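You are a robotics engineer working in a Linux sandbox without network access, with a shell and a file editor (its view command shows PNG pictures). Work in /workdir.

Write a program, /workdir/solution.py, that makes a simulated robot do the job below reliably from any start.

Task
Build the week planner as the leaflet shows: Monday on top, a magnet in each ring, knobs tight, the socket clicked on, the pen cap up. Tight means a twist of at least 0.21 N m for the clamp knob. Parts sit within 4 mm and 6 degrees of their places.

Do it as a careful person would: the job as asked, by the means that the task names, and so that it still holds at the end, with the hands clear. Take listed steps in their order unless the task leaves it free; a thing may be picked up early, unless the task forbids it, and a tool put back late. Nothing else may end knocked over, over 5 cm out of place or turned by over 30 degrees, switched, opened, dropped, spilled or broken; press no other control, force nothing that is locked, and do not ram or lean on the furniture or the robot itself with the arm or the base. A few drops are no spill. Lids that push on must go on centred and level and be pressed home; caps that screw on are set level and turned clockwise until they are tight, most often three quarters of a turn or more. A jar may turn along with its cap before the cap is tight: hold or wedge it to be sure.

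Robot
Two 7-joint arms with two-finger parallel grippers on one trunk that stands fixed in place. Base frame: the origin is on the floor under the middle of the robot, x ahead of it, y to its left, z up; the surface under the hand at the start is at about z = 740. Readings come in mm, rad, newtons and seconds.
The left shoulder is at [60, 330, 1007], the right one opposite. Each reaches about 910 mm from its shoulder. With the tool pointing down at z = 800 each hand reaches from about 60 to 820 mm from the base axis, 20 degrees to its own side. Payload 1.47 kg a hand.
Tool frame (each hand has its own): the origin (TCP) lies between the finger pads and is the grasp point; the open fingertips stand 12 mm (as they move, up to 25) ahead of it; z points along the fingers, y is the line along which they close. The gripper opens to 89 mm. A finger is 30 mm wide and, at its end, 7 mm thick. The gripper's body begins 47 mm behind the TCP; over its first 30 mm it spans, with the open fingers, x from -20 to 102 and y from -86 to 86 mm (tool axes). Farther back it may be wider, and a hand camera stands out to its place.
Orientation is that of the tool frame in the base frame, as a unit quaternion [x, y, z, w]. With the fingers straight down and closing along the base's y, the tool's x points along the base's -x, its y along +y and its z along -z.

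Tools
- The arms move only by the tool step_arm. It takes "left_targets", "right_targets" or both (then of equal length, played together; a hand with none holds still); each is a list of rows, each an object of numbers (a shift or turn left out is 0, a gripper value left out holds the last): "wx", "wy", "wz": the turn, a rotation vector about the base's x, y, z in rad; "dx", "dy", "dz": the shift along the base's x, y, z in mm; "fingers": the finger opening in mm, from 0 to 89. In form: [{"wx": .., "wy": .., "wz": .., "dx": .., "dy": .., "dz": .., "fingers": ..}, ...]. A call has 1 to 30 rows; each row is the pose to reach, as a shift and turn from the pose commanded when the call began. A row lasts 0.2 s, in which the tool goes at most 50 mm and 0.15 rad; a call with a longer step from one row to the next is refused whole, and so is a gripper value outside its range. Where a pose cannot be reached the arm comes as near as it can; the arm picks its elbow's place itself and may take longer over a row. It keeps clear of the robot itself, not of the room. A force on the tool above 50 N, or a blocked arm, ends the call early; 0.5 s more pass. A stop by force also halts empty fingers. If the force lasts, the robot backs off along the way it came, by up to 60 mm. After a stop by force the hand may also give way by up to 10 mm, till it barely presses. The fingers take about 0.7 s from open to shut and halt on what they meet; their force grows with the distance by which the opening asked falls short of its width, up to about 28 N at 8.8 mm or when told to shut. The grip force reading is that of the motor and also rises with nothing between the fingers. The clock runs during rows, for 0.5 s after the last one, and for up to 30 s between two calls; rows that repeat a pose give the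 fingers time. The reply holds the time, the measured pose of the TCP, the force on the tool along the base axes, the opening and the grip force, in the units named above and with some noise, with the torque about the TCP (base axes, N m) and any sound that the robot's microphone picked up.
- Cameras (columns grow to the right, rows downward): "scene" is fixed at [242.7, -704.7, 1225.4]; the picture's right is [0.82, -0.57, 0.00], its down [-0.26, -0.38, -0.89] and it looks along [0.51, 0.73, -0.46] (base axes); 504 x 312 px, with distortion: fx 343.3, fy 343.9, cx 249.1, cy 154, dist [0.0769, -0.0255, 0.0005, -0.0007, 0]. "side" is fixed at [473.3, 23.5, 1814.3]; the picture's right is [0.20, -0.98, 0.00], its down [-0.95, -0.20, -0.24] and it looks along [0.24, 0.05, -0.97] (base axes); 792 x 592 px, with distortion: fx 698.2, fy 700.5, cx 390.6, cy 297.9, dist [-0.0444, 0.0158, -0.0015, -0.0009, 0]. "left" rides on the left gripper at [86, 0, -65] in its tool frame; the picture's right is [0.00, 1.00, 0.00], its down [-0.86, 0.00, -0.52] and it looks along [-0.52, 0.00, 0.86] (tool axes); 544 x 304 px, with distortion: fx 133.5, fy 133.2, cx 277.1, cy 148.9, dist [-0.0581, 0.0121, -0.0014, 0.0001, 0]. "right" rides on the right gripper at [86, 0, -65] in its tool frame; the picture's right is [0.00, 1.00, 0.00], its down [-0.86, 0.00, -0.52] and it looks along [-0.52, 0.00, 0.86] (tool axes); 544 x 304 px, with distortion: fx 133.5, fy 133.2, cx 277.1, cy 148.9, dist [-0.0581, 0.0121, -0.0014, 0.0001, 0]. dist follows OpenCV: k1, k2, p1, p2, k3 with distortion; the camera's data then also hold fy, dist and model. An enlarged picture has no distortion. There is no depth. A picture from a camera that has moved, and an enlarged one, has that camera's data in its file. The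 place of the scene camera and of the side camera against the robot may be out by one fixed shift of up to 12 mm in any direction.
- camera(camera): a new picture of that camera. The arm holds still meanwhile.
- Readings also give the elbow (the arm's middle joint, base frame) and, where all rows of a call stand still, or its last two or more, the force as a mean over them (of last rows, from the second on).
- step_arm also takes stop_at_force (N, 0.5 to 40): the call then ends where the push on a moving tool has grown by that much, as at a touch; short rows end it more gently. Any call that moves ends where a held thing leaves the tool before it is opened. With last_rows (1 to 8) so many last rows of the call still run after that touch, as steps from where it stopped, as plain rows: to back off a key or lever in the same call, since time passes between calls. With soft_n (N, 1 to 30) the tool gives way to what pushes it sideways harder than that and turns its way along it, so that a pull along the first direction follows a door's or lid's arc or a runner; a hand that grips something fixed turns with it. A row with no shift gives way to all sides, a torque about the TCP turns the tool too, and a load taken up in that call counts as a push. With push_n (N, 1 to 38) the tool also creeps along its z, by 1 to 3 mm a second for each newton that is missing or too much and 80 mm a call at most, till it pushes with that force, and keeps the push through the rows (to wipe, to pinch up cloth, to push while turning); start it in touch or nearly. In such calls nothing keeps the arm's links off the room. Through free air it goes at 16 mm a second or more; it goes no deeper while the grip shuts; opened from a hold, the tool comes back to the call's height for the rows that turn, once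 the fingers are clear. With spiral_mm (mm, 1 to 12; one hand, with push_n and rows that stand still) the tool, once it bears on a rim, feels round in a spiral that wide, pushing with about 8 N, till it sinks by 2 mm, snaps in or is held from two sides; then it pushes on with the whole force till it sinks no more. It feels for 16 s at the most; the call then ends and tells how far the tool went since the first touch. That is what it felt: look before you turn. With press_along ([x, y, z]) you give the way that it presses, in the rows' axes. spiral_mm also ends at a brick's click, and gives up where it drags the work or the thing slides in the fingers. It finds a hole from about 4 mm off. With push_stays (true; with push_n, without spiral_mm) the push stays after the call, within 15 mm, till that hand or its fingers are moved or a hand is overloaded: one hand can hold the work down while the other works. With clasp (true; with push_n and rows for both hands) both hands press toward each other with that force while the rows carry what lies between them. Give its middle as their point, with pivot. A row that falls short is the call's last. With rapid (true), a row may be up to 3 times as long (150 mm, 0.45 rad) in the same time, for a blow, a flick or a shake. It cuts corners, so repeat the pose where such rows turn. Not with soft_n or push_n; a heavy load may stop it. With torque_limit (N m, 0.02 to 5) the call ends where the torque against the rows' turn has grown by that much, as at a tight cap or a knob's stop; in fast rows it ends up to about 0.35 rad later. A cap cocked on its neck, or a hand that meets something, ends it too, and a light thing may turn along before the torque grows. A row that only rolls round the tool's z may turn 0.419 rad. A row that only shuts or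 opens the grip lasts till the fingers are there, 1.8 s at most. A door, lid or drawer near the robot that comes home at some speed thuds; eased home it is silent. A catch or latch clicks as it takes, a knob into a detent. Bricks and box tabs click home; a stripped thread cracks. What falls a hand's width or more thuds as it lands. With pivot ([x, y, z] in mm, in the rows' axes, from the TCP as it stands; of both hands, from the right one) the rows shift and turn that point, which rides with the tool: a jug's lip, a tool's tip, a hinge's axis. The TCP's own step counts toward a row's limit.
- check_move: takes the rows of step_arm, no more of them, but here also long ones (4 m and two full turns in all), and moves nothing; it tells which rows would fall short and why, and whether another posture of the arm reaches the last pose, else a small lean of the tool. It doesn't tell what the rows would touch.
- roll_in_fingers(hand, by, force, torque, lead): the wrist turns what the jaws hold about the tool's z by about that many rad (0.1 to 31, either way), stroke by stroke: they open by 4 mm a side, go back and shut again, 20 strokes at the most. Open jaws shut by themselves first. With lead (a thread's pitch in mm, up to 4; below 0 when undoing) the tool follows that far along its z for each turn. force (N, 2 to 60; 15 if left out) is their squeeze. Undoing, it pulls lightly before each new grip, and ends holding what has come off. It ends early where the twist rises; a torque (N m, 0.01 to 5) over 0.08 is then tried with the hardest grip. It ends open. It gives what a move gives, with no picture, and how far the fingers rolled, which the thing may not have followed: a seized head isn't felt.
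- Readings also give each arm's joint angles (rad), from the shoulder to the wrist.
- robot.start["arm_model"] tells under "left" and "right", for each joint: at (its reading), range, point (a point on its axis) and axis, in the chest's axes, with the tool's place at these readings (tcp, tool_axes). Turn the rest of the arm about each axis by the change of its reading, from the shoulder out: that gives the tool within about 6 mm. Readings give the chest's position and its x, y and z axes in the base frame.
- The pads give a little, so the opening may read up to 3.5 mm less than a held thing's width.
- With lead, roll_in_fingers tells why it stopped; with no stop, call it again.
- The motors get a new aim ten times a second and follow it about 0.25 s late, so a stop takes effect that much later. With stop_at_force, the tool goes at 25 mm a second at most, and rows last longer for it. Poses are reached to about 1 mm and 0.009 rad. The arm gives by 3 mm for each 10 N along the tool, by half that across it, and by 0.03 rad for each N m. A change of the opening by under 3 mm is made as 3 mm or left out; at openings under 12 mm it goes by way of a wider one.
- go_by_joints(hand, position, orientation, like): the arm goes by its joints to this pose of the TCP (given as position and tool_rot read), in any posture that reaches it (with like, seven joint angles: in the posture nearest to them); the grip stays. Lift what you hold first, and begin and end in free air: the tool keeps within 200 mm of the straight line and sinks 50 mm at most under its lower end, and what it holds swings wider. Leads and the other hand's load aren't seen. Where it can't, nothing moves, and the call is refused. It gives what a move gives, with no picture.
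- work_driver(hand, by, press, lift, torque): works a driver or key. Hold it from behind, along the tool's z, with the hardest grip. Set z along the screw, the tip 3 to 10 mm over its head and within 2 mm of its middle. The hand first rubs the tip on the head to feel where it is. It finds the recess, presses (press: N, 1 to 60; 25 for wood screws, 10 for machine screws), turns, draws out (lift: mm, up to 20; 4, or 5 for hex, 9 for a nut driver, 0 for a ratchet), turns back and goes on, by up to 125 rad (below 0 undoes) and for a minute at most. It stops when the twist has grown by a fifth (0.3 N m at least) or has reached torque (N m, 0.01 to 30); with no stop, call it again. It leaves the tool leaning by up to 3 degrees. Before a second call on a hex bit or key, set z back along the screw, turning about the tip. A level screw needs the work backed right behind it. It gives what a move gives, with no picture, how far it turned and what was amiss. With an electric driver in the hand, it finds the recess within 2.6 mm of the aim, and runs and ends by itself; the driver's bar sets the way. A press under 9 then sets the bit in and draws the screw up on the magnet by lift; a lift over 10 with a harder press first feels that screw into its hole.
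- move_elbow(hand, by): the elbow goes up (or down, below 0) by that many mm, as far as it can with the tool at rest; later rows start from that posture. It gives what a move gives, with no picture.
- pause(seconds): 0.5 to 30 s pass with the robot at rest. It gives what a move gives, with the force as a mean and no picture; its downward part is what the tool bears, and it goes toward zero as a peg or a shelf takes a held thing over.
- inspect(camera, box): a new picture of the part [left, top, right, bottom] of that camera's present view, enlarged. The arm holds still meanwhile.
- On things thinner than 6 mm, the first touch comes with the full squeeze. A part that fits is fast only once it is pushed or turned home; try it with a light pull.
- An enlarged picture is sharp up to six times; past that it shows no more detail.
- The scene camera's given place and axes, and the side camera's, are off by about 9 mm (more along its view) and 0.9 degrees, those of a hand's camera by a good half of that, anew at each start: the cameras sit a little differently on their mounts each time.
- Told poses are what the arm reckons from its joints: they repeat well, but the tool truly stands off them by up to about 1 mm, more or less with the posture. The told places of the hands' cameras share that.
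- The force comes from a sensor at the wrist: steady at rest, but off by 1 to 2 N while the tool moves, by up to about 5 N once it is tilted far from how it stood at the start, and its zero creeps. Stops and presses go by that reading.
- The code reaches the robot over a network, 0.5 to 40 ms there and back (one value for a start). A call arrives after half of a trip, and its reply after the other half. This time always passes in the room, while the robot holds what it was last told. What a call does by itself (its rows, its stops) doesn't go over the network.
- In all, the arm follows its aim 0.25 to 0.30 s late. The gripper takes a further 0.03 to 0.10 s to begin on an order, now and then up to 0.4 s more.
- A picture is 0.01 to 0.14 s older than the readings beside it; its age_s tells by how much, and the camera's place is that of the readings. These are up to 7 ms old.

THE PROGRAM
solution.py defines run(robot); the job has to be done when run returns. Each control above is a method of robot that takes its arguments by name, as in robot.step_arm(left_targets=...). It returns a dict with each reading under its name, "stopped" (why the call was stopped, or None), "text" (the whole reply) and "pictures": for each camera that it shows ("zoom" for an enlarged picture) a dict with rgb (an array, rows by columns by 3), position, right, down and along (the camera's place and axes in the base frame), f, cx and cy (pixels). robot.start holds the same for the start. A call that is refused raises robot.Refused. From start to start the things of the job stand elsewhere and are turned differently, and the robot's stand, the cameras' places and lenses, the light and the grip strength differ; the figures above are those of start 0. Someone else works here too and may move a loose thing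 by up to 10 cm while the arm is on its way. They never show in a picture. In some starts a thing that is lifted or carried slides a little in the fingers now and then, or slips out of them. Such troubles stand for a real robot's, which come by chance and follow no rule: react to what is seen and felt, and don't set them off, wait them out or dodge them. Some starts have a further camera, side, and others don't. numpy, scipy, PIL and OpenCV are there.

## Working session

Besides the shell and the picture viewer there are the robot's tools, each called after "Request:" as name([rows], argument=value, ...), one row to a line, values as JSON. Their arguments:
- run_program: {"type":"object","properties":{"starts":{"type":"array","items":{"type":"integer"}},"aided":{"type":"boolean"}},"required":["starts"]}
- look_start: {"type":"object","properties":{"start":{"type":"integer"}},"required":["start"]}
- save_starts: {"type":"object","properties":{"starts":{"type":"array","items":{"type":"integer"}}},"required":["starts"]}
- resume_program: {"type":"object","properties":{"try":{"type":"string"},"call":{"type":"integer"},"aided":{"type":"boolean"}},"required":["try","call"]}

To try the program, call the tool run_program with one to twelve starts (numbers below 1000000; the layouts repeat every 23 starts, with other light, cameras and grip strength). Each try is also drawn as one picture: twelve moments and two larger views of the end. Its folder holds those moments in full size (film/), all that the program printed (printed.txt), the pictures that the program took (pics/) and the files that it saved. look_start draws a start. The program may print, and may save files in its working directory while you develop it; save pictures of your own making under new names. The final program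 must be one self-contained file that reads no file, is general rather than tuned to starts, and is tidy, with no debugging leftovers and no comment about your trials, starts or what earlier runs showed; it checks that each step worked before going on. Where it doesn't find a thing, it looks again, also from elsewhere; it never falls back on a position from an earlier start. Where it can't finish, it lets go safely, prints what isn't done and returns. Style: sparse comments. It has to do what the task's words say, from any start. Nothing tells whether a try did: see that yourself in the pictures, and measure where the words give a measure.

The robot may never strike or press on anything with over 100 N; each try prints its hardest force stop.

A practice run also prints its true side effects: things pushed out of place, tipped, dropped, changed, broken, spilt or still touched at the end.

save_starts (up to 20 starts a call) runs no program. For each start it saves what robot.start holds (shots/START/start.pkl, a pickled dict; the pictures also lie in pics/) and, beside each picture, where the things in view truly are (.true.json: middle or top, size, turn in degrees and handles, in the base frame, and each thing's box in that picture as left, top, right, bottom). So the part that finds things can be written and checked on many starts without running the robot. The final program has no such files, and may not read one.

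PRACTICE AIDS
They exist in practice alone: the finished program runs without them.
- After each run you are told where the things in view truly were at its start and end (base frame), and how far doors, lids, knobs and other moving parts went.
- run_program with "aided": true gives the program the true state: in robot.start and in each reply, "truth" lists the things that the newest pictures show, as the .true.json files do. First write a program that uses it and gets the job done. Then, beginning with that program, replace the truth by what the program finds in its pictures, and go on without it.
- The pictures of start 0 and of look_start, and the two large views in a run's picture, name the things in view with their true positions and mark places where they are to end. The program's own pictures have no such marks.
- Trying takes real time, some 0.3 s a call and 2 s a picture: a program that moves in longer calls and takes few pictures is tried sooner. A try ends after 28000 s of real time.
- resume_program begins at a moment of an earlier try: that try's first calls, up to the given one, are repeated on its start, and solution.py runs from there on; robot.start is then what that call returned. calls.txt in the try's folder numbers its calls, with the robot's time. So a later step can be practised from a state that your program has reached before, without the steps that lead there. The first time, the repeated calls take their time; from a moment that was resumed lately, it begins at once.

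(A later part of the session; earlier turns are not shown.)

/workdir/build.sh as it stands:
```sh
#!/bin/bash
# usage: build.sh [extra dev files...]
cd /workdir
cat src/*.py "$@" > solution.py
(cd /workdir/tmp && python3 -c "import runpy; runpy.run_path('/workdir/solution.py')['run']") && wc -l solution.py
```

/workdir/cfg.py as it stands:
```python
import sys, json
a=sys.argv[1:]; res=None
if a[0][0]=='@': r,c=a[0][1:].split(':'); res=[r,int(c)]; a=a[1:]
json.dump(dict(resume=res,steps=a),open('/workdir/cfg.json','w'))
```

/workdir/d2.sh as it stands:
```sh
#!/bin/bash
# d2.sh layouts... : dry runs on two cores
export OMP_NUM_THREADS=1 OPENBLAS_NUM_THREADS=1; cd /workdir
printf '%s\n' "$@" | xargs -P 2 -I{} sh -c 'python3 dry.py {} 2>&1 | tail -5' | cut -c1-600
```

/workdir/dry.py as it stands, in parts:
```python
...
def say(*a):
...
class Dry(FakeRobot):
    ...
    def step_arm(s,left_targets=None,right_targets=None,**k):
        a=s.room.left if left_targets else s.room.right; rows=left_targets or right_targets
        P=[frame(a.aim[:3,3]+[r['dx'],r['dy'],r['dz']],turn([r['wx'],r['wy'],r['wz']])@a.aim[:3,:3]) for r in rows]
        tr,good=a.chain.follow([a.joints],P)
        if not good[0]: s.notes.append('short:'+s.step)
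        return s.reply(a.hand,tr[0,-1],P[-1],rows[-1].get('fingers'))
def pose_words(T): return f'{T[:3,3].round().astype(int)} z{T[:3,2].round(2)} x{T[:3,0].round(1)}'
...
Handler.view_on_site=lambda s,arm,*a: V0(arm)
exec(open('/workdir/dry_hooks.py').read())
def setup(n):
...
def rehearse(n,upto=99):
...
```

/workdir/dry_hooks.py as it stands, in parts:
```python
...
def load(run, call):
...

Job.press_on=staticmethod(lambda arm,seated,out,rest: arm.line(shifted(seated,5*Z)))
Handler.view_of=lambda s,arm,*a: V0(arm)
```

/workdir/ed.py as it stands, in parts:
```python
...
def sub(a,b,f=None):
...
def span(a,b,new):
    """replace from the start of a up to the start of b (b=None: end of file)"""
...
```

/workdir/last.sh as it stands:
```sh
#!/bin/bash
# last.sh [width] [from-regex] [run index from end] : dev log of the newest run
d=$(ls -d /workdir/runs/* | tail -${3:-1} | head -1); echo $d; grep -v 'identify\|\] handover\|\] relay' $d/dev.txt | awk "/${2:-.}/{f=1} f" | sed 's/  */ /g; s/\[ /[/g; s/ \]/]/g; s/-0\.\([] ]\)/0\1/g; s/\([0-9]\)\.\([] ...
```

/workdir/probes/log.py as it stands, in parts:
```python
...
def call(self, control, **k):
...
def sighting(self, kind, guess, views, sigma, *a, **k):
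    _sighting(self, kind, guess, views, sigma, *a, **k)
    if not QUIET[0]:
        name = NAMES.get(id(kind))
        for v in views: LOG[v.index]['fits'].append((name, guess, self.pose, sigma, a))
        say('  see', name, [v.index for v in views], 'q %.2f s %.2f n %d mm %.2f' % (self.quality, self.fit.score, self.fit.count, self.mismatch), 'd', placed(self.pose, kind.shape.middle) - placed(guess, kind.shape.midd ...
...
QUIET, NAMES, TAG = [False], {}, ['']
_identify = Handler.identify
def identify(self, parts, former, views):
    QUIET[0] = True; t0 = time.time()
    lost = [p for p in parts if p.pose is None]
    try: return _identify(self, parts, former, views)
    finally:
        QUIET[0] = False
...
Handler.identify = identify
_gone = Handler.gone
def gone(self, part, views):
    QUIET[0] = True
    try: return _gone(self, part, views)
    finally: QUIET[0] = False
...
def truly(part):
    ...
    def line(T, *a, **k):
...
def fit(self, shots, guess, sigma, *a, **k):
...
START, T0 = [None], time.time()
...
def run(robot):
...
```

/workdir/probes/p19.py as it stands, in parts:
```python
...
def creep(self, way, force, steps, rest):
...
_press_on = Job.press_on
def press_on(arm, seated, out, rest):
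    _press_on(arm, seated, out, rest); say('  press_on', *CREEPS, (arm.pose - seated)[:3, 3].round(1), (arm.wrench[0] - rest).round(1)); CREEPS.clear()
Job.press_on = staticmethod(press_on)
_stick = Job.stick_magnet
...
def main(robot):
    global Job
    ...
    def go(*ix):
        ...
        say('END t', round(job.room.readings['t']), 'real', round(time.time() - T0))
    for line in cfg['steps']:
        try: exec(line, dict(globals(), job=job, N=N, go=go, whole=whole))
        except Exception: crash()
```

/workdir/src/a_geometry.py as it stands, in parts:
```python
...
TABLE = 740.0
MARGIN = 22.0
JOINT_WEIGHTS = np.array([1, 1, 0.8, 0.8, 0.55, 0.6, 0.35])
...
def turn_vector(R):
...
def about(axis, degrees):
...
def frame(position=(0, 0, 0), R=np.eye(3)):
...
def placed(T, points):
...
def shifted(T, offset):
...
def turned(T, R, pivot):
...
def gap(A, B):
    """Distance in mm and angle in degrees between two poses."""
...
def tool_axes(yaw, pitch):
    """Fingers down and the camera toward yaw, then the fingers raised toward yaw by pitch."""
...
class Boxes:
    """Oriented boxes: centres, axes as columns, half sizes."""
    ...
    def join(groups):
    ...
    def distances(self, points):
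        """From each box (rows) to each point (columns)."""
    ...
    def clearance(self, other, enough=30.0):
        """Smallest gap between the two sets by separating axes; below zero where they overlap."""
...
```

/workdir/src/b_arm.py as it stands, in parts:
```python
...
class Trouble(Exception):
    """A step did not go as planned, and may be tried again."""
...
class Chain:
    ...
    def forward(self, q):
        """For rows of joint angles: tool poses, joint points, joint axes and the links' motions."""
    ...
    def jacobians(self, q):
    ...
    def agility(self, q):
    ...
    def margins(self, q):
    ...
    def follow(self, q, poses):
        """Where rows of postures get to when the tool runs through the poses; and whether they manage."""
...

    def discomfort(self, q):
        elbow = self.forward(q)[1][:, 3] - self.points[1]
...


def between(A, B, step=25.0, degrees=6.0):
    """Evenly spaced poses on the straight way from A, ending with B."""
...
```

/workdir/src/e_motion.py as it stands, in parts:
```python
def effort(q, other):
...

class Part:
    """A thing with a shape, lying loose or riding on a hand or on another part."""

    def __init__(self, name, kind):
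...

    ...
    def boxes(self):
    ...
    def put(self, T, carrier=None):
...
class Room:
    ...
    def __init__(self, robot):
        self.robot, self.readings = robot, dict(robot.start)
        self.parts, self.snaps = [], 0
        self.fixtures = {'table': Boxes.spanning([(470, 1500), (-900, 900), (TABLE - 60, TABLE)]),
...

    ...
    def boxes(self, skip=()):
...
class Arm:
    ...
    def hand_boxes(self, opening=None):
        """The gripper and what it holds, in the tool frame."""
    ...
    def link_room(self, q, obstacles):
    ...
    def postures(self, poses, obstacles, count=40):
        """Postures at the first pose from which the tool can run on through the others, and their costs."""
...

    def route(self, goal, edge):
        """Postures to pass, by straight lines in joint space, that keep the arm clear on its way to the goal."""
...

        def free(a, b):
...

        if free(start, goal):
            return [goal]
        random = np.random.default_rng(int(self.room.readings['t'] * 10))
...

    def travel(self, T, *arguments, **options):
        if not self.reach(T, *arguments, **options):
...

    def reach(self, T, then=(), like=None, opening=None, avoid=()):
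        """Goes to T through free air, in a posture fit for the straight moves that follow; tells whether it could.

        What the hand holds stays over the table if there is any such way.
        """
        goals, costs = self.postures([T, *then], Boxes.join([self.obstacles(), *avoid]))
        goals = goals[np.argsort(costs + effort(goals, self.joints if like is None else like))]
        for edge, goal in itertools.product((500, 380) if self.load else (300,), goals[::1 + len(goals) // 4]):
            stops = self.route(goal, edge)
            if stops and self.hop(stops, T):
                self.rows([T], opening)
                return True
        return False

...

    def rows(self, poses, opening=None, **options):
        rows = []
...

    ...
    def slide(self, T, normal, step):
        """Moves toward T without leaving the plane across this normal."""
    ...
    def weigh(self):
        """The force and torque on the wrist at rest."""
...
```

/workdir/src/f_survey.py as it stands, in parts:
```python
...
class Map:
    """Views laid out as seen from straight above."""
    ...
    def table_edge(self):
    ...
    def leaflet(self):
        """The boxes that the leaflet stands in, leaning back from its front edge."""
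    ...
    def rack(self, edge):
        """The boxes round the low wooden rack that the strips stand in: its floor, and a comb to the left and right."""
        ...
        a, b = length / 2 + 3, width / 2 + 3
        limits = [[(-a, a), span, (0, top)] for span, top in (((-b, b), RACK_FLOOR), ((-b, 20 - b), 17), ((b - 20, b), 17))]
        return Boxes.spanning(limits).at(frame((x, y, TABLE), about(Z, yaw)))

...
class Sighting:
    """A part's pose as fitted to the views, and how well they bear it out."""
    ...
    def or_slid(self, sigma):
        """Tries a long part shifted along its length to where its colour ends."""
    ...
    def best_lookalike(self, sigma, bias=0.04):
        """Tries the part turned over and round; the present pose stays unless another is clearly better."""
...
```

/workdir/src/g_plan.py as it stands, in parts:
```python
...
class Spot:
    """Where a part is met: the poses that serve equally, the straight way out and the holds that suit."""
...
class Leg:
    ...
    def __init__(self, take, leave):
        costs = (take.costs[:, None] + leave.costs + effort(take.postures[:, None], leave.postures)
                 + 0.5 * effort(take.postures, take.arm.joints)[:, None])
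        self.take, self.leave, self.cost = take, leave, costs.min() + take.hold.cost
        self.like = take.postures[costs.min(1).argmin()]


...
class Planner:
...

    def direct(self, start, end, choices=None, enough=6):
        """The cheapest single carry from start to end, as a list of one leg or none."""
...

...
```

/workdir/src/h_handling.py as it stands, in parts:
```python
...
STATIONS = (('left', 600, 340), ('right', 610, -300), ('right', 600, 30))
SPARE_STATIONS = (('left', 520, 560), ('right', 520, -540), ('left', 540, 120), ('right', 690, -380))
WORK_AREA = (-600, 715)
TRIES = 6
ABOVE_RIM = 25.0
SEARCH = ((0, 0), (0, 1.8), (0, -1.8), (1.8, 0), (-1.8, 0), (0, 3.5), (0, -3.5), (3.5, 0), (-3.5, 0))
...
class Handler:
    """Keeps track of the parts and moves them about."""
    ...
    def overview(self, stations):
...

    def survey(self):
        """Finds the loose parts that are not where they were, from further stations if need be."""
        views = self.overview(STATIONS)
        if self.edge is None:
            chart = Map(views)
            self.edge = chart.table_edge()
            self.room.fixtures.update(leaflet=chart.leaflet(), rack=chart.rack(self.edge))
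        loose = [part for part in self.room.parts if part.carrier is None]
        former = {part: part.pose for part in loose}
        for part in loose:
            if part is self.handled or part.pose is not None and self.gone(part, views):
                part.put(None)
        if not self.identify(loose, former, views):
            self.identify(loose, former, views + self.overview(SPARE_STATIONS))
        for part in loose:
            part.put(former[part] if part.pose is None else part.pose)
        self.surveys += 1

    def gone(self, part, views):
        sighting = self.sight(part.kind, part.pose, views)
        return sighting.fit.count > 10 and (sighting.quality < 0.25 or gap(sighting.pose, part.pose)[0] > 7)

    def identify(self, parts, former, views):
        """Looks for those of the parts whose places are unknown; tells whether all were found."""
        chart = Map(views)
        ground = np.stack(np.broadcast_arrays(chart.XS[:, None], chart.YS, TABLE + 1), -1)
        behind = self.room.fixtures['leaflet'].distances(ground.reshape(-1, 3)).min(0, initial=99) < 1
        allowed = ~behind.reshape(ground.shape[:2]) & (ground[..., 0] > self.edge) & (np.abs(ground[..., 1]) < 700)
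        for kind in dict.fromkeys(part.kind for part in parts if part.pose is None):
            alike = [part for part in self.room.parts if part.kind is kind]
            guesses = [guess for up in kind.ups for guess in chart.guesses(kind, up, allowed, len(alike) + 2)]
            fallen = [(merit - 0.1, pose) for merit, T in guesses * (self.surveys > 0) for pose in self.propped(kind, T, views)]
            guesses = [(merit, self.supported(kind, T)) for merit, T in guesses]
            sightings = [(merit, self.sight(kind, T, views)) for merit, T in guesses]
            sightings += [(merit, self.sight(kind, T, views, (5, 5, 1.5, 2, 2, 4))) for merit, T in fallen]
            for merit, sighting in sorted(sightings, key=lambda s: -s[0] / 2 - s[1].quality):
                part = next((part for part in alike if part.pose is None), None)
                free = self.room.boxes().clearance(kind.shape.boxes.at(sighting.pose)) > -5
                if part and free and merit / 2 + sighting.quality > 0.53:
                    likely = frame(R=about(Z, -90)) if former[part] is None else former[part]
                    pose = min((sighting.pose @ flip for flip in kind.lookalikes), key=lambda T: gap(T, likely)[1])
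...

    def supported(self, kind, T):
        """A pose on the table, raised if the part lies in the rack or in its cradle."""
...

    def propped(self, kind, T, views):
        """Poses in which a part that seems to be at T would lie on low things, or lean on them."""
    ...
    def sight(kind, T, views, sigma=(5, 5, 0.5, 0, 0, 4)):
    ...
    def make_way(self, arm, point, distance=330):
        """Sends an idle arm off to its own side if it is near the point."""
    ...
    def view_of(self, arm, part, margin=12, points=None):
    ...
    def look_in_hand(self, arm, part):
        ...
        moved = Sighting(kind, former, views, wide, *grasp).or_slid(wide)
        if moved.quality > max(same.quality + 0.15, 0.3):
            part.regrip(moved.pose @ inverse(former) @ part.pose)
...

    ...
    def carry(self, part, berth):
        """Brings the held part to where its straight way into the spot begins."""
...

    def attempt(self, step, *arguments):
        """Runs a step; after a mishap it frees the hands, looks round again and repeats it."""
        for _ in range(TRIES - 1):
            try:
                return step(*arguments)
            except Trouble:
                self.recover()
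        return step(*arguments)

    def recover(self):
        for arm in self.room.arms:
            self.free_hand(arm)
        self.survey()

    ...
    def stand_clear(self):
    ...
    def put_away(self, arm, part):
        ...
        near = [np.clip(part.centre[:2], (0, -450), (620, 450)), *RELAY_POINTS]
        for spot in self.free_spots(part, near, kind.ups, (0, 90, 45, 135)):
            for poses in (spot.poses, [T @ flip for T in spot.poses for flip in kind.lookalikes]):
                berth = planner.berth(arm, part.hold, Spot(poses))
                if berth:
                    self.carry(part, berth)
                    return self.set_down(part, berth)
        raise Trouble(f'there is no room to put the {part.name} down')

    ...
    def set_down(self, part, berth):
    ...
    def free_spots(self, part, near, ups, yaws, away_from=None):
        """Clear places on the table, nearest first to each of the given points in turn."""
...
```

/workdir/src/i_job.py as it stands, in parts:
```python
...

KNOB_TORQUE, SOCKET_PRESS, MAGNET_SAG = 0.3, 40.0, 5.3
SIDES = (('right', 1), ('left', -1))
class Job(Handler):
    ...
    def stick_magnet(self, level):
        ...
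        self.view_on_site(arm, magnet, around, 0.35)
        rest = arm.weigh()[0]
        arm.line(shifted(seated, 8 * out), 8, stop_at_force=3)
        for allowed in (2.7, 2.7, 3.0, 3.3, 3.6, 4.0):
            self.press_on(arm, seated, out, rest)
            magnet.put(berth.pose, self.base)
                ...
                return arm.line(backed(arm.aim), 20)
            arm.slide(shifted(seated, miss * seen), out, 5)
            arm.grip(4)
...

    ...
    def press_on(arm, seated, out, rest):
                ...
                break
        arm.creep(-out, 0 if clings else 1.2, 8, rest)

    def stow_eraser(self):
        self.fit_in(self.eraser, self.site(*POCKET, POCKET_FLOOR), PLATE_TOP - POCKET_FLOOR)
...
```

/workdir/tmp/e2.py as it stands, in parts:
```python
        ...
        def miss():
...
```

```bash
cd /workdir && python3 - <<'E'
from ed import *
span("        if free(start, goal):\n            return [goal]","    def travel(self, T",'''        plain = [[start, goal]] + [[start, q, goal] for q in (self.low_stops(start, goal) if self.load else ())]
        for path in sorted(plain, key=self.exposure):
            if all(map(free, path, path[1:])):
                return path
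        return min(itertools.islice(self.detours(start, goal, free), 8 if self.load else 1), key=self.exposure, default=None)

    def exposure(self, path):
        """How much of a path leads the tool high over the table or near its edge, where a slip would do harm."""
        at = self.chain.forward(np.vstack([np.linspace(a, b, 9) for a, b in zip(path, path[1:])]))[0][:, :3, 3]
        harm = at[:, 2] - TABLE + 2 * np.maximum(570 - at[:, 0], 0)
        return harm[1:] @ np.linalg.norm(np.diff(at, axis=0), axis=1)

    def low_stops(self, start, goal):
        """Postures part of the way from either end, with the tool still turned as it is there."""
        ends = self.chain.forward([start, goal])[0]
        for q, T, other in zip((start, goal), ends, ends[::-1]):
            across = (other - T)[:3, 3] * [1, 1, 0]
            for share, rise, aside in itertools.product((0.35, 0.7), (0, 35, 70), (0, -0.25, 0.25)):
                offset = share * across + rise * Z + aside * np.cross(Z, across)
                trail, good = self.chain.follow([q], between(T, shifted(T, offset), 60))
                if good[0]:
                    yield trail[0, -1]

    def detours(self, start, goal, free):
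        """Paths found by growing a tree of free moves from either end, at first upward."""
        random = np.random.default_rng(int(self.room.readings['t'] * 10))
        ends, trees = self.chain.forward([start, goal])[0], [[[start]], [[goal]]]
        for attempt in range(400):
            mine, theirs = trees[attempt % 2], trees[1 - attempt % 2]
            aim = start + (goal - start) * random.uniform(size=7) + random.normal(size=7) * (0.15 + attempt / 600)
            if attempt < 60:
                end, across = ends[attempt % 2], (ends[1 - attempt % 2] - ends[attempt % 2])[:3, 3]
                offset = random.normal(size=3) * 30 + Z * (40 + 12 * (attempt % 20))
                offset += attempt // 20 * random.uniform(0, 0.6) * across
                aim = self.chain.follow(mine[0], between(end, shifted(end, offset), 60))[0][0, -1]
            aim = np.clip(aim, *self.chain.limits.T)
            branch = min(mine, key=lambda path: np.linalg.norm((path[-1] - aim) * JOINT_WEIGHTS))
            if not free(branch[-1], aim):
                continue
            mine.append(branch + [aim])
            for other in sorted(theirs, key=lambda path: np.linalg.norm((path[-1] - aim) * JOINT_WEIGHTS))[:3]:
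                if free(aim, other[-1]):
                    path = (mine[-1] + other[::-1])[::-1 if attempt % 2 else 1]
                    stops = [0]
                    while stops[-1] < len(path) - 1:
                        stops.append(next(j for j in range(len(path) - 1, stops[-1], -1)
                                          if j == stops[-1] + 1 or free(path[stops[-1]], path[j])))
                    yield [path[i] for i in stops]
                    break

''')
span("            stops = self.route(goal, edge)","    def rows(self, poses",'''            path = self.route(goal, edge)
            if path and (self.glide if self.load else self.swing)(path, T):
                self.rows([T], opening)
                return True
        return False

    def swing(self, path, T):
        """Runs through the postures in hops; tells whether the robot took them all."""
        hops = [q for a, b in zip(path, path[1:])
                for q in np.linspace(a, b, 2 + int(np.max(np.abs(b - a) * JOINT_WEIGHTS) / 0.8))[1:]]
        return all(map(self.hop, hops, [*self.chain.forward(hops)[0][:-1], T]))

    def glide(self, path, T):
        """Carries a load gently: the tool follows the path in rows, and hops only set the posture right."""
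        way = np.vstack([np.linspace(a, b, 300) for a, b in zip(path, path[1:])])
        poses = self.chain.forward(way)[0]
        paces = np.cumsum([0] + [max(np.divide(gap(A, B), (34, 6))) for A, B in zip(poses, poses[1:])])
        marks = np.searchsorted(paces, np.linspace(0, paces[-1], 2 + int(paces[-1]))[1:-1])
        way, poses = np.vstack([way[marks], path[-1]]), [*poses[marks], T]
        obstacles = self.obstacles()
        while poses:
            trail = self.chain.follow([self.joints], poses[:30])[0][0]
            near = np.max(np.abs(trail - way[:30]) * JOINT_WEIGHTS, 1) < 0.25
            safe = (self.chain.agility(trail) > 0.07) & (self.chain.margins(trail) > 0) & (self.link_room(trail, obstacles) > 5)
            count = int(np.cumprod(near & safe).sum())
            if count and self.rows(poses[:count]):
                raise Trouble(f'the {self.hand} arm was stopped on its way')
            count = count or min(2, len(poses))
            if not self.hop(way[count - 1], poses[count - 1]):
                return False
            way, poses = way[count:], poses[count:]
        return True

    def hop(self, q, T):
        try:
            reply = self.room.call('go_by_joints', hand=self.hand, position=T[:3, 3].tolist(), like=q.tolist(),
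                                   orientation=Rotation.from_matrix(T[:3, :3]).as_quat().tolist())
        except Trouble:
            return False
        self.aim = self.pose if reply['stopped'] else T
        if reply['stopped']:
            raise Trouble(f'the {self.hand} arm was stopped on its way')
        return True

''')
span("    def attempt(self, step","    def recover(self)",'''    def attempt(self, step, *arguments):
        """Runs a step; after a mishap it frees the hands, looks round again and repeats it."""
        for mishaps in itertools.count():
            try:
                if mishaps:
                    self.recover()
                return step(*arguments)
            except Trouble:
                if mishaps == RETRIES:
                    raise

''')
sub("TRIES = 6\n","RETRIES = 8\n")
sub("        if moved.quality > max(same.quality + 0.15, 0.3):","        if moved.fit.score > max(same.fit.score + 0.15, 0.3) and moved.quality > same.quality:")
sub("""        for spot in self.free_spots(part, near, kind.ups, (0, 90, 45, 135)):
            for poses in (spot.poses, [T @ flip for T in spot.poses for flip in kind.lookalikes]):
                berth = planner.berth(arm, part.hold, Spot(poses))
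                if berth:
                    self.carry(part, berth)
                    return self.set_down(part, berth)
""","""        for rise in (0, 5, 12, 24):
            for spot in self.free_spots(part, near, kind.ups, (0, 90, 45, 135)):
                for poses in (spot.poses, [T @ flip for T in spot.poses for flip in kind.lookalikes]):
                    berth = planner.berth(arm, part.hold, Spot([shifted(T, rise * Z) for T in poses]))
                    if berth:
                        self.carry(part, berth)
                        return self.set_down(part, berth)
""")
sub("((-b, 20 - b), 17), ((b - 20, b), 17))]","((-b, 20 - b), 14), ((b - 20, b), 14))]")
# magnets
sub("MAGNET_SAG = 0.3, 40.0, 5.3","MAGNET_SAG = 0.3, 40.0, 4.2")
sub("        rest = arm.weigh()[0]\n        arm.line(shifted(seated, 8 * out)","        rest, sag = arm.weigh()[0], MAGNET_SAG\n        arm.line(shifted(seated, 8 * out)")
sub("""(2.7, 2.7, 3.0, 3.3, 3.6, 4.0):
            self.press_on(arm, seated, out, rest)""","""(2.4, 2.4, 2.7, 3.0, 3.3, 3.6, 4.0):
            rise = self.press_on(arm, seated, out, rest, sag)""")
sub("""            arm.slide(shifted(seated, miss * seen), out, 5)""","""            sag = np.clip(rise - miss[2], 1, 7) if seen and rise else sag
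            arm.slide(shifted(seated, miss * seen), out, 5)""")
sub("""    def press_on(arm, seated, out, rest):
        \"\"\"Touches the held magnet to its strip; one that does not cling yet sags when let go, and is set higher.\"\"\"
        for rise in (0, MAGNET_SAG) * 2:""","""    def press_on(arm, seated, out, rest, sag):
        \"\"\"Touches the held magnet to its strip, higher if it does not cling yet and so will sag; tells by how much.\"\"\"
        for rise in (0, sag) * 2:""")
sub("        arm.creep(-out, 0 if clings else 1.2, 8, rest)\n","        arm.creep(-out, 0 if clings else 1.2, 8, rest)\n        return rise\n")
s=open('probes/p19.py').read()
s=s.replace("def press_on(arm, seated, out, rest):\n    _press_on(arm, seated, out, rest);","def press_on(arm, seated, out, rest, sag):\n    r = _press_on(arm, seated, out, rest, sag);").replace("CREEPS.clear()","CREEPS.clear(); return r")
open('probes/p19.py','w').write(s)
s=open('dry_hooks.py').read().replace("lambda arm,seated,out,rest:","lambda arm,seated,out,rest,sag:")
s+='''
_glide=Arm.glide; GL=[]
def glide(s,path,T):
    c=s.room.robot.calls; at=s.chain.forward(np.vstack([np.linspace(a,b,20) for a,b in zip(path,path[1:])]))[0][:,:3,3]; L=np.r_[0,np.cumsum(np.linalg.norm(np.diff(at,axis=0),axis=1))]
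    hops=[]; h=s.hop
    def hop(q,T): hops.append(round(gap(s.pose,T)[0])); return h(q,T)
    s.hop=hop
    try: r=_glide(s,path,T)
    finally: del s.hop
    say('  glide',s.load[0].name,len(path),'len %.0f/%.0f'%(L[-1],np.linalg.norm(at[0]-at[-1])),'z',np.interp(np.linspace(0,L[-1],6),L,at[:,2]-TABLE).round().astype(int),'minx %.0f'%at[:,0].min(),'calls',s.room.robot.calls-c,'hops',hops); return r
Arm.glide=glide
'''
open('dry_hooks.py','w').write(s)
s=open('dry.py').read()
s=s.replace("        tr,good=a.chain.follow([a.joints],P)\n","        tr,good=a.chain.follow([a.joints],P)\n        if max(max(np.divide(gap(A,B),(49,8.5))) for A,B in zip([a.aim]+P,P))>1: s.notes.append('LONGROW:'+s.step)\n")
open('dry.py','w').write(s)
E
./build.sh probes/log.py probes/p19.py && OMP_NUM_THREADS=1 python3 dry.py 0 v | grep -v 'TAKE\|STEP' | cut -c1-170
```

```text
2305 solution.py
      glide magnet 3 len 325/281 z [78 79 80 79 68 78] minx 544 calls 6 hops [0, 0, 0]
      glide magnet 3 len 420/417 z [78 76 78 78 78 78] minx 584 calls 2 hops [0]
      glide magnet 3 len 260/259 z [78 76 76 77 80 78] minx 554 calls 2 hops [0]
      glide base 3 len 87/86 z [89 82 79 79 79 79] minx 644 calls 2 hops [0]
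      glide post 3 len 237/177 z [ 78 117 141 113 136 180] minx 607 calls 4 hops [0, 0]
      glide post 3 len 155/122 z [160 178 198 220 214 205] minx 573 calls 2 hops [0]
      glide post 4 len 684/399 z [ 73 179 282 361 285 200] minx 627 calls 2 hops [0]
      glide Friday strip 4 len 570/368 z [ 88 150 217 290 349 258] minx 616 calls 6 hops [0, 0, 0]
      glide Thursday strip 4 len 565/389 z [ 85 164 250 296 306 258] minx 538 calls 10 hops [0, 0, 0, 0, 0]
      glide Wednesday strip 4 len 509/388 z [ 88 156 222 285 331 258] minx 634 calls 2 hops [0]
      glide Tuesday strip 4 len 556/356 z [ 88 194 292 311 331 258] minx 608 calls 2 hops [0]
      glide Monday strip 5 len 533/375 z [ 89 190 261 316 315 258] minx 625 calls 2 hops [0]
      glide head rail 3 len 486/369 z [ 77 162 252 317 304 285] minx 644 calls 2 hops [0]
      glide knob 3 len 391/360 z [ 72 123 178 238 281 279] minx 568 calls 2 hops [0]
      glide knob 4 len 886/640 z [ 77 198 313 277 217  77] minx 544 calls 4 hops [0, 0]
      glide knob 3 len 317/251 z [ 72 134 197 248 273 279] minx 547 calls 2 hops [0]
      glide magnet 2 len 141/119 z [ 78  86 108 132 156 178] minx 527 calls 2 hops [0]
      glide magnet 3 len 321/183 z [ 78  83 137 179 172 145] minx 547 calls 4 hops [0, 0]
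      glide magnet 3 len 201/133 z [ 78  71  93 130 143 118] minx 541 calls 2 hops [0]
      glide magnet 4 len 1015/317 z [ 77 277 303 306 215  92] minx 466 calls 6 hops [0, 0, 0]
      glide magnet 3 len 455/363 z [ 80 112 135 149 102  64] minx 524 calls 4 hops [0, 0]
      glide eraser 3 len 631/372 z [ 79  98 147 213 196  79] minx 547 calls 4 hops [0, 0]
      glide eraser 5 len 794/278 z [ 76 233 266 185 111  72] minx 465 calls 6 hops [0, 0, 0]
      glide socket 4 len 1048/309 z [ 93 101 166  94  80  97] minx 507 calls 6 hops [0, 0, 0]
      glide pen 5 len 758/466 z [ 76 207 293 355 311 171] minx 548 calls 10 hops [0, 0, 0, 0, 0]
0 [624.  36.] 1:4 2:2 11:2 18:2 short:20 short:4 533 46s
```

```bash
cd /workdir && python3 - <<'E'
from ed import *
span("    def route(self, goal, edge):","    def travel(self, T",'''    def path_check(self, goal):
        """A test of whether a close row of postures keeps the arm clear on its way to the goal."""
        obstacles, hand, ends = self.obstacles(), self.hand_boxes(), self.chain.forward([self.joints, goal])[0]
        slack = [min(hand.at(T).clearance(obstacles), MARGIN) - 4 for T in ends]
        ceiling = max(ends[:, 2, 3].max() + 80, TABLE + 380)
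        edge = min(ends[:, 0, 3].min() - 30, 420 if self.load else 300)

        def clear(q):
            poses = self.chain.forward(q)[0]
            at = poses[:, :3, 3]
            if at[:, 2].max() > ceiling or at[:, 0].min() < edge or self.link_room(q, obstacles).min() < 5:
                return False
            need = np.min([s + 0.2 * np.linalg.norm(at - T[:3, 3], axis=1) for s, T in zip(slack, ends)], 0)
            return all(hand.at(poses[i]).clearance(obstacles) >= min(need[i], MARGIN)
                       for i in np.argsort(np.arange(len(q)) % 7))

        return clear

    def low_route(self, goal):
        """A path on which the joints turn evenly while the load keeps low and off the table's edge, in case it slips."""
        start, clear, random = self.joints, self.path_check(goal), self.room.random
        A, B = np.c_[self.chain.forward([start, goal])[0][:, :3, 3], [0, 1]]
        tracks = []
        for stray in np.linspace(0, 1, 300):
            stops = A + (B - A) * np.sort(random.uniform(size=(2, 3)), 0)[:, [0, 0, 1, 2]]
            stops[:, :3] += stray * random.uniform((-130, -130, 0), (130, 130, 260), (2, 3))
            tracks.append(np.vstack([A, stops, B]))

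        def exposure(track):
            harm = track[:, 2] - TABLE + 2 * np.maximum(570 - track[:, 0], 0) + 10 * np.maximum(515 - track[:, 0], 0)
            return (harm[1:] + harm[:-1]) @ np.linalg.norm(np.diff(track, axis=0), axis=1)

        paces = np.r_[[1 / 20] * 3, len(joint_line(start, goal))]
        for track in sorted(tracks, key=exposure):
            track = np.vstack([np.linspace(a, b, 2 + int(np.linalg.norm((b - a) * paces))) for a, b in zip(track, track[1:])])
            q = self.chain.nudged(start + track[:, 3:] * (goal - start), track[:, :3])
            if self.chain.margins(q[1:]).min() > 0 and np.abs(np.diff(q, axis=0)).max() < 0.15 and clear(q):
                return q
        return None

    def route(self, goal):
        """Postures to pass by straight lines in joint space, found by growing a tree of moves from either end."""
        start, clear, random = self.joints, self.path_check(goal), self.room.random
        if clear(joint_line(start, goal)):
            return [start, goal]
        ends, trees = self.chain.forward([start, goal])[0], [[[start]], [[goal]]]
        for attempt in range(400):
            mine, theirs = trees[attempt % 2], trees[1 - attempt % 2]
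            aim = start + (goal - start) * random.uniform(size=7) + random.normal(size=7) * (0.15 + attempt / 600)
            if attempt < 60:
                end, across = ends[attempt % 2], (ends[1 - attempt % 2] - ends[attempt % 2])[:3, 3]
                offset = random.normal(size=3) * 30 + Z * (40 + 12 * (attempt % 20))
                offset += attempt // 20 * random.uniform(0, 0.6) * across
                aim = self.chain.follow(mine[0], between(end, shifted(end, offset), 60))[0][0, -1]
            aim = np.clip(aim, *self.chain.limits.T)
            branch = min(mine, key=lambda path: effort(path[-1], aim))
            if not clear(joint_line(branch[-1], aim)):
                continue
            mine.append(branch + [aim])
            for other in sorted(theirs, key=lambda path: effort(path[-1], aim))[:3]:
                if clear(joint_line(aim, other[-1])):
                    path, stops = (mine[-1] + other[::-1])[::-1 if attempt % 2 else 1], [0]
                    while stops[-1] < len(path) - 1:
                        stops.append(next(j for j in range(len(path) - 1, stops[-1], -1)
                                          if j == stops[-1] + 1 or clear(joint_line(path[stops[-1]], path[j]))))
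                    return [path[i] for i in stops]
        return None

''')
span("    def reach(self, T","    def swing(self",'''    def reach(self, T, then=(), like=None, opening=None, avoid=()):
        """Goes to T through free air, in a posture fit for the straight moves that follow; tells whether it could."""
        goals, costs = self.postures([T, *then], Boxes.join([self.obstacles(), *avoid]))
        goals = goals[np.argsort(costs + effort(goals, self.joints if like is None else like))]
        routes, move = ((self.low_route, self.route), self.glide) if self.load else ((self.route,), self.swing)
        for route, goal in itertools.product(routes, goals[::1 + len(goals) // 4]):
            path = route(goal)
            if path is not None and move(path, T):
                self.rows([T], opening)
                return True
        return False

''')
sub("way = np.vstack([np.linspace(a, b, 300) for a, b in zip(path, path[1:])])","way = np.vstack([joint_line(a, b, 0.01) for a, b in zip(path, path[1:])])")
sub("\n\nclass Part:",'''

def joint_line(q, other, step=0.035):
    return np.linspace(q, other, 2 + int(np.sum(np.abs(other - q) * JOINT_WEIGHTS) / step))


class Part:''')
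sub("self.parts, self.snaps = [], 0","self.parts, self.snaps, self.random = [], 0, np.random.default_rng(0)")
sub("    def discomfort(self, q):",'''    def nudged(self, q, points):
        """The postures, changed as little as may be to bring the TCP to the points."""
        for _ in range(5):
            T, J = self.jacobians(q)
            q = q + (np.linalg.pinv(J[:, :3]) @ np.clip((points - T[:, :3, 3]) / 300, -0.5, 0.5)[..., None])[..., 0]
        return q

    def discomfort(self, q):''')
s=open('dry_hooks.py').read().replace("np.linspace(a,b,20) for","joint_line(a,b) for").replace("s.load[0].name,len(path),","s.load[0].name,'RRT' if isinstance(path,list) else '%.1fs'%LT.pop(),")
s+='''
_low=Arm.low_route; LT=[]
def low(s,g):
    t=time.time(); r=_low(s,g); LT.append(time.time()-t)
    if r is None: say('    no low route'); s.room.robot.notes.append('nolow:'+s.room.robot.step)
    return r
Arm.low_route=low
'''
open('dry_hooks.py','w').write(s)
E
./build.sh probes/log.py probes/p19.py && OMP_NUM_THREADS=1 python3 dry.py 0 v | grep -v 'TAKE\|STEP' | cut -c1-170
```

```text
2314 solution.py
      glide magnet 0.0s len 290/281 z [78 81 83 86 84 78] minx 544 calls 4 hops [0, 0]
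      glide magnet 0.0s len 417/417 z [78 79 78 78 78 78] minx 584 calls 2 hops [0]
      glide magnet 0.0s len 259/259 z [78 79 79 79 79 78] minx 554 calls 2 hops [0]
      glide base 0.0s len 87/86 z [89 86 84 82 82 79] minx 644 calls 2 hops [0]
      glide post 0.1s len 178/177 z [ 78  97 117 135 155 180] minx 607 calls 4 hops [0, 0]
      glide post 0.0s len 126/122 z [160 166 172 181 193 205] minx 573 calls 2 hops [0]
      glide post 2.1s len 665/399 z [ 73 198 303 350 275 200] minx 575 calls 2 hops [0]
      glide Friday strip 0.5s len 411/368 z [ 88 135 181 227 271 258] minx 644 calls 2 hops [0]
      glide Thursday strip 1.0s len 437/389 z [ 85 151 212 231 250 258] minx 538 calls 2 hops [0]
      glide Wednesday strip 0.7s len 479/388 z [ 88 143 175 208 240 258] minx 644 calls 2 hops [0]
      glide Tuesday strip 1.4s len 539/356 z [ 88 176 263 288 244 258] minx 608 calls 2 hops [0]
      glide Monday strip 1.7s len 581/375 z [ 89 190 259 310 362 258] minx 644 calls 2 hops [0]
      glide head rail 1.3s len 432/369 z [ 77 150 222 294 293 285] minx 629 calls 2 hops [0]
      glide knob 0.2s len 417/360 z [ 72  80  94 171 247 279] minx 568 calls 2 hops [0]
      glide knob 2.3s len 746/640 z [ 77 168 218 184 150  77] minx 526 calls 4 hops [0, 0]
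      glide knob 0.6s len 285/251 z [ 72 123 175 226 266 279] minx 547 calls 2 hops [0]
      glide magnet 0.0s len 130/119 z [ 78  92 107 127 153 178] minx 527 calls 2 hops [0]
      glide magnet 0.0s len 201/183 z [ 78  96  91 107 126 145] minx 548 calls 2 hops [0]
      glide magnet 0.0s len 139/133 z [ 78  81  86  94 102 118] minx 545 calls 2 hops [0]
        no low route
        no low route
        no low route
      glide magnet RRT len 1213/317 z [ 77 229 320 357 247  92] minx 470 calls 8 hops [0, 0, 0, 0]
      glide magnet 1.9s len 550/363 z [ 80  89 107 149 171  64] minx 551 calls 6 hops [0, 0, 0]
      glide eraser 0.7s len 382/372 z [ 79  95 112 104  91  79] minx 547 calls 6 hops [0, 0, 0]
        no low route
      glide eraser 2.1s len 527/278 z [ 76 146 150 134 111  72] minx 457 calls 4 hops [0, 0]
      glide socket 1.4s len 570/309 z [ 93 200 206 195 172  97] minx 553 calls 2 hops [0]
      glide pen 3.2s len 799/466 z [ 76 218 283 308 312 171] minx 558 calls 8 hops [0, 0, 0, 0]
0 [624.  36.] 1:4 2:2 11:2 18:2 nolow:16 nolow:18 520 57s
```

```bash
cd /workdir && cat > t23.py <<'E'
import sys; sys.argv=['x']
from dry import *
import dry
np.set_printoptions(suppress=True,precision=2,linewidth=160)
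_l=Arm.low_route
def low(s,g):
    r=_l(s,g)
    if s.room.robot.step in('16','18','19','20','3'):
        P=s.chain.forward(np.linspace(s.joints,g,5))[0]
        print(s.room.robot.step,s.hand,'OK' if r is not None else 'NO',s.joints,'d',g-s.joints,'turn %.0f'%gap(P[0],P[-1])[1],'zdir',*[T[:3,2].round(1) for T in P[::2]], 'x',*[T[:3,0].round(1) for T in P[::2]])
    return r
Arm.low_route=low
rehearse(0)
E
OMP_NUM_THREADS=1 python3 t23.py | sed 's/  */ /g; s/\[ /[/g'
```

```text
3 right OK [-0.53 1.08 1.11 1.4 -0.98 1.25 0.73] d [0.75 -0. -0.1 0.26 -1.63 0.32 1.38] turn 90 zdir [0. 0. -1.] [0.6 -0.4 -0.7] [1. -0. 0.] x [1. -0.1 0. ] [0.8 0.1 0.6] [-0. 0. 1.]
16 right NO [-0.15 0.79 0.39 1.61 -0.18 0.3 -0.3 ] d [0.11 0.15 0.67 0.33 -2.01 0.98 -0.71] turn 159 zdir [0.4 0.2 -0.9] [0.3 -0.1 -1. ] [0.9 -0. -0.5] x [0.7 0.4 0.5] [-0.4 0.9 -0.2] [-0.5 -0. -0.9]
16 right NO [-0.15 0.79 0.39 1.61 -0.18 0.3 -0.3 ] d [-2.47 -1.4 -3.18 0.29 -1.72 0.56 -0.52] turn 159 zdir [0.4 0.2 -0.9] [-0.9 0. -0.4] [0.9 -0. -0.5] x [0.7 0.4 0.5] [0.1 -1. -0.3] [-0.5 -0. -0.9]
16 right NO [-0.15 0.79 0.39 1.61 -0.18 0.3 -0.3 ] d [-2.58 -2.03 -2.58 -0.1 1.12 -1.69 2.41] turn 159 zdir [0.4 0.2 -0.9] [-0.7 -0.4 0.6] [0.9 -0. -0.5] x [0.7 0.4 0.5] [-0.4 0.9 -0. ] [-0.5 -0. -0.9]
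18 right OK [0.31 1.28 -0.55 0.84 -0.1 0.5 0.94] d [-0.42 -0.88 0.65 1.25 1.09 0.45 -3.25] turn 123 zdir [0.6 -0.4 -0.7] [0.2 0.1 -1. ] [0. 0.7 -0.7] x [0.6 -0.4 0.7] [0.9 0.3 0.2] [-0. 0.7 0.7]
18 right NO [-0.08 0.55 0.4 1.76 -0.14 1.13 0.38] d [0.19 0.45 0.52 -0.35 -0.96 -0.07 -2.24] turn 180 zdir [-0.3 0. -1. ] [-0. -0.1 -1. ] [0.3 -0. -1. ] x [1. 0. -0.3] [-0.1 1. -0.1] [-1. -0. -0.3]
18 right OK [-0.08 0.55 0.4 1.76 -0.14 1.13 0.38] d [0.59 0.22 -0.13 -0.3 -0.37 -0.34 -2.49] turn 180 zdir [-0.3 0. -1. ] [0. -0.1 -1. ] [0.3 -0. -1. ] x [1. 0. -0.3] [0. 1. -0.1] [-1. -0. -0.3]
19 right OK [-0.53 1.01 0.88 1.3 -0.97 0.98 -2.38] d [-0.02 -0.11 0.37 0.59 -0.27 0.04 0.47] turn 15 zdir [0.3 -0.1 -1. ] [0.2 -0. -1. ] [0.3 -0. -1. ] x [-0.9 0.3 -0.3] [-1. 0.1 -0.2] [-1. -0. -0.3]
20 left OK [-0.13 1.07 0.33 0.95 -0.36 0.9 -1.38] d [0.27 -0.22 0.6 1.1 -2.12 0.76 3.74] turn 112 zdir [0.3 -0. -1. ] [0.4 0.6 -0.7] [1. 0. 0.] x [0. -1. 0.] [0.8 -0.6 -0.1] [-0. 0. 1.]
0 [624. 36.] 1:4 2:2 11:2 18:2 nolow:18 nolow:16 520 55s
```

```bash
cd /workdir && python3 - <<'E'
from ed import *
sub("leave.costs + effort(take.postures[:, None], leave.postures)","leave.costs + 1.5 * effort(take.postures[:, None], leave.postures)")
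sub("""        self.take, self.leave, self.cost = take, leave, costs.min() + take.hold.cost
""","""        twist = gap(take.pose @ take.grasp, leave.pose @ leave.grasp)[1]
        self.take, self.leave, self.cost = take, leave, costs.min() + take.hold.cost + twist / 200
""")
sub("choices=None, enough=6","choices=None, enough=8")
span("    def survey(self):","    def gone(self",'''    def survey(self):
        """Finds the loose parts that are not where they were, from further stations if need be."""
        views = self.overview(STATIONS)
        if self.edge is None:
            chart = Map(views)
            self.edge = chart.table_edge()
            self.room.fixtures.update(leaflet=chart.leaflet(), rack=chart.rack(self.edge))
        former = {part: part.pose for part in self.room.parts if part.carrier is None}
        lost = [part for part in former if part is self.handled or part.pose is None or self.gone(part, views)]
        for part in lost:
            part.put(None)
        if not self.identify(lost, former, views, 0.53):
            self.identify(lost, former, views + self.overview(SPARE_STATIONS), 0.35 if self.surveys else 0.53)
        for part in lost:
            if part.pose is None or self.surveys and not self.examine(part):
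                part.put(former[part])
        self.surveys += 1

    def examine(self, part):
        """Measures a part that may have fallen anyhow in two close views; tells whether it is there."""
        kind, centre, views = part.kind, part.centre, []
        arm = self.room.left if centre[1] > self.room.parts[0].centre[1] else self.room.right
        self.make_way(arm.other, centre)
        for aside in (-75, 75):
            stations = (frame((min(centre[0] - 110, far), centre[1] + aside, TABLE + height), tool_axes(0, 30))
                        for height in (140, 200, 290) for far in (720, 640, 520))
            if any(arm.reach(T, opening=89) for T in stations):
                views.append(self.view_of(arm, part, 30))
        if len(views) < 2:
            return True
        level, wide, long = (4, 4, 0.5, 0, 0, 3), (4, 4, 5, 4, 4, 3), part.pose[:3, :3] @ kind.long
        best = Sighting(kind, part.pose, views, level).or_slid(level)
        if best.quality < 0.75:
            guesses = (shifted(turned(part.pose, about(long, roll), centre), rise * Z)
                       for roll in ((0,) if kind.round else range(-75, 91, 15)) for rise in (-10, 0, 10, 20))
            tilted = max((Sighting(kind, T, views, wide) for T in guesses), key=lambda sighting: sighting.quality)
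            tilted = Sighting(kind, tilted.pose, views, wide)
            best = tilted if tilted.quality > best.quality + 0.08 else best
        part.put(best.best_lookalike((1.5, 1.5, 0.3, 0, 0, 1)).pose)
        return best.quality > 0.3 or best.fit.count < 20

''')
span("    def identify(self, parts","    def supported(self",'''    def identify(self, parts, former, views, least):
        """Looks for those of the parts whose places are unknown; tells whether all were found."""
        chart = Map(views)
        ground = np.stack(np.broadcast_arrays(chart.XS[:, None], chart.YS, TABLE + 1), -1)
        behind = self.room.fixtures['leaflet'].distances(ground.reshape(-1, 3)).min(0, initial=99) < 1
        allowed = ~behind.reshape(ground.shape[:2]) & (ground[..., 0] > self.edge) & (np.abs(ground[..., 1]) < 700)
        for kind in dict.fromkeys(part.kind for part in parts if part.pose is None):
            alike = [part for part in self.room.parts if part.kind is kind]
            guesses = [guess for up in kind.ups for guess in chart.guesses(kind, up, allowed, len(alike) + 2)]
            sightings = [(merit, self.sight(kind, self.supported(kind, T), views)) for merit, T in guesses]
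            for merit, T in guesses if self.surveys else ():
                sightings += [(merit - 0.1, self.sight(kind, pose, views, (5, 5, 1.5, 2, 2, 4)))
                              for pose in self.propped(kind, T, views)]
            for merit, sighting in sorted(sightings, key=lambda s: -s[0] / 2 - s[1].quality):
                part, centre = next((part for part in alike if part.pose is None), None), placed(sighting.pose, kind.shape.middle)
                taken = any(other.pose is not None and np.linalg.norm((other.centre - centre)[:2]) < 18 for other in alike)
                taken |= self.room.boxes().clearance(kind.shape.boxes.at(sighting.pose)) < -5
                if part and not taken and merit / 2 + sighting.quality > least:
                    likely = frame(R=about(Z, -90)) if former[part] is None else former[part]
                    pose = min((sighting.pose @ flip for flip in kind.lookalikes), key=lambda T: gap(T, likely)[1])
                    sigma = (4, 4, 0.3, 0, 0, 2)
                    part.put(Sighting(kind, pose, sighting.views, sigma).best_lookalike(sigma).pose)
        return all(part.pose is not None for part in parts)

''')
s=open('probes/log.py').read()
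s=s.replace("def identify(self, parts, former, views):","def identify(self, parts, former, views, least):").replace("_identify(self, parts, former, views)","_identify(self, parts, former, views, least)")
s=s.replace("_gone = Handler.gone",'''_examine = Handler.examine
def examine(self, part):
    QUIET[0] = True; a, t0 = part.pose, time.time(); SEEN.clear()
    try: r = _examine(self, part)
    finally: QUIET[0] = False
    if SEEN: Sighting(part.kind, part.pose, SEEN[0].views, (.1,) * 6)
    say('EXAMINE', part.name, r, part.centre.round(), 'up', part.pose[2, :3].round(2), 'moved', np.round(gap(a, part.pose)), 'q', [round(s.quality, 2) for s in SEEN[:1] + SEEN[-1:]], [v.index for v in SEEN[0].views] if SEEN else '', truly(part), '%.0fs' % (time.time() - t0)); return r
Handler.examine = examine
SEEN = []
_gone = Handler.gone''').replace("    if not QUIET[0]:\n","    SEEN[1:] = [self]\n    if not QUIET[0]:\n")
open('probes/log.py','w').write(s)
E
grep -n 'identify' t13.py | head -3; cat > probes/drop.py <<'E'
DROP = dict(p=0, rng=None, done=[], only=None, armed=None)
_take2 = Handler.take
def take(self, part, leg):
    DROP['armed'] = None
    _take2(self, part, leg)
    if DROP['p'] and DROP['done'].count(part) < 1 and DROP['rng'].uniform() < DROP['p'] and (not DROP['only'] or any(w in part.name for w in DROP['only'])):
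        DROP['armed'] = [part, int(DROP['rng'].integers(1, DROP['rows']))]
Handler.take = take
_glide = Arm.glide
def glide(self, path, T):
    if not DROP['armed'] or DROP['armed'][0] not in self.load: return _glide(self, path, T)
    def rows(poses, *a, **k):
        part, n = DROP['armed']
        n = min(n, len(poses) - 1) if gap(poses[-1], T)[0] < 1 else n
        if n >= len(poses): DROP['armed'][1] -= len(poses); return Arm.rows(self, poses, *a, **k)
        poses, w, rs = poses[:n + 3], self.width, []
        for i, P in enumerate(poses):
            rs.append(dict(zip(('dx', 'dy', 'dz', 'wx', 'wy', 'wz'), np.r_[P[:3, 3] - self.aim[:3, 3], turn_vector(P[:3, :3] @ self.aim[:3, :3].T)].round(5).tolist())))
            if i >= n: rs[-1]['fingers'] = float(min(w + 7, 89))
        at = poses[min(n + 1, len(poses) - 1)] @ part.offset
        self.room.call('step_arm', **{f'{self.hand}_targets': rs}); self.aim = self.pose
        Arm.rows(self, [self.aim] * 3); Arm.rows(self, [self.aim] * 2, max(w - 12, 0))
        DROP['armed'] = None; DROP['done'].append(part)
        say('DROPPED', part.name, placed(at, part.shape.middle).round(), 'up', at[2, :3].round(1), 'width', self.width)
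        return 'dropped'
    self.rows = rows
    try: return _glide(self, path, T)
    finally: del self.rows
Arm.glide = glide
def drops(p, seed, only=None, rows=12): DROP.update(p=p, rng=np.random.default_rng(seed), only=only, rows=rows)
E
./build.sh probes/log.py probes/drop.py probes/p19.py && ./d2.sh 0 1 9 12
```

```text
14:    job,vs,chart=offline(run,idx); t0=time.time(); job.identify(job.room.parts,{p:None for p in job.room.parts},vs); P=np.array(list(truth(n)))
2379 solution.py
1 [632.  20.] 2:2 4:2 11:2 18:2 497 47s
0 [624.  36.] 1:4 2:2 11:2 18:2 nolow:16 520 58s
9 [624.  44.] 1:5 2:2 11:2 18:2 nolow:11 543 60s
12 [624.  44.] 1:5 2:2 5:2 11:2 18:2 564 54s
```

```bash
cd /workdir && sed -i 's/for p in job.room.parts},vs)/for p in job.room.parts},vs,0.53)/' t13.py && python3 - <<'E'
s=open('probes/p19.py').read()
s=s.replace("    for line in cfg['steps']:",'''    def tolerant(first=0):
        for i in range(first, len(S)):
            try: go(i)
            except (Trouble, DeadEnd) as e:
                say('FAILED', i, e); print('FAILED', i, e)
                if i < 10: break
                job.recover()
        job.stand_clear(); say('END t', round(job.room.readings['t']), 'real', round(time.time() - T0))
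    for line in cfg['steps']:''').replace("whole=whole)","whole=whole, tolerant=tolerant)")
open('probes/p19.py','w').write(s)
E
cat > ev.sh <<'E'
#!/bin/bash
# ev.sh [n runs] [width] : notable events of the newest runs
for k in $(seq ${1:-2} -1 1); do /workdir/last.sh ${2:-150} . $k | grep '^/\|DROPPED\|TROUBLE\|EXAMINE\|FAILED\|CRASH\|END\|MAGNET\|REFUSED\|left the tool\|MISSING\|socket [0-9]' | grep -v 'stopped on its way' | sed 's/; the commanded pose.*//; s/go_by_joints\|step_arm//'; done
E
chmod +x ev.sh
./build.sh probes/log.py probes/drop.py probes/p19.py && python3 cfg.py "drops(0.5, N)" "tolerant()"
```

```text
2387 solution.py
```

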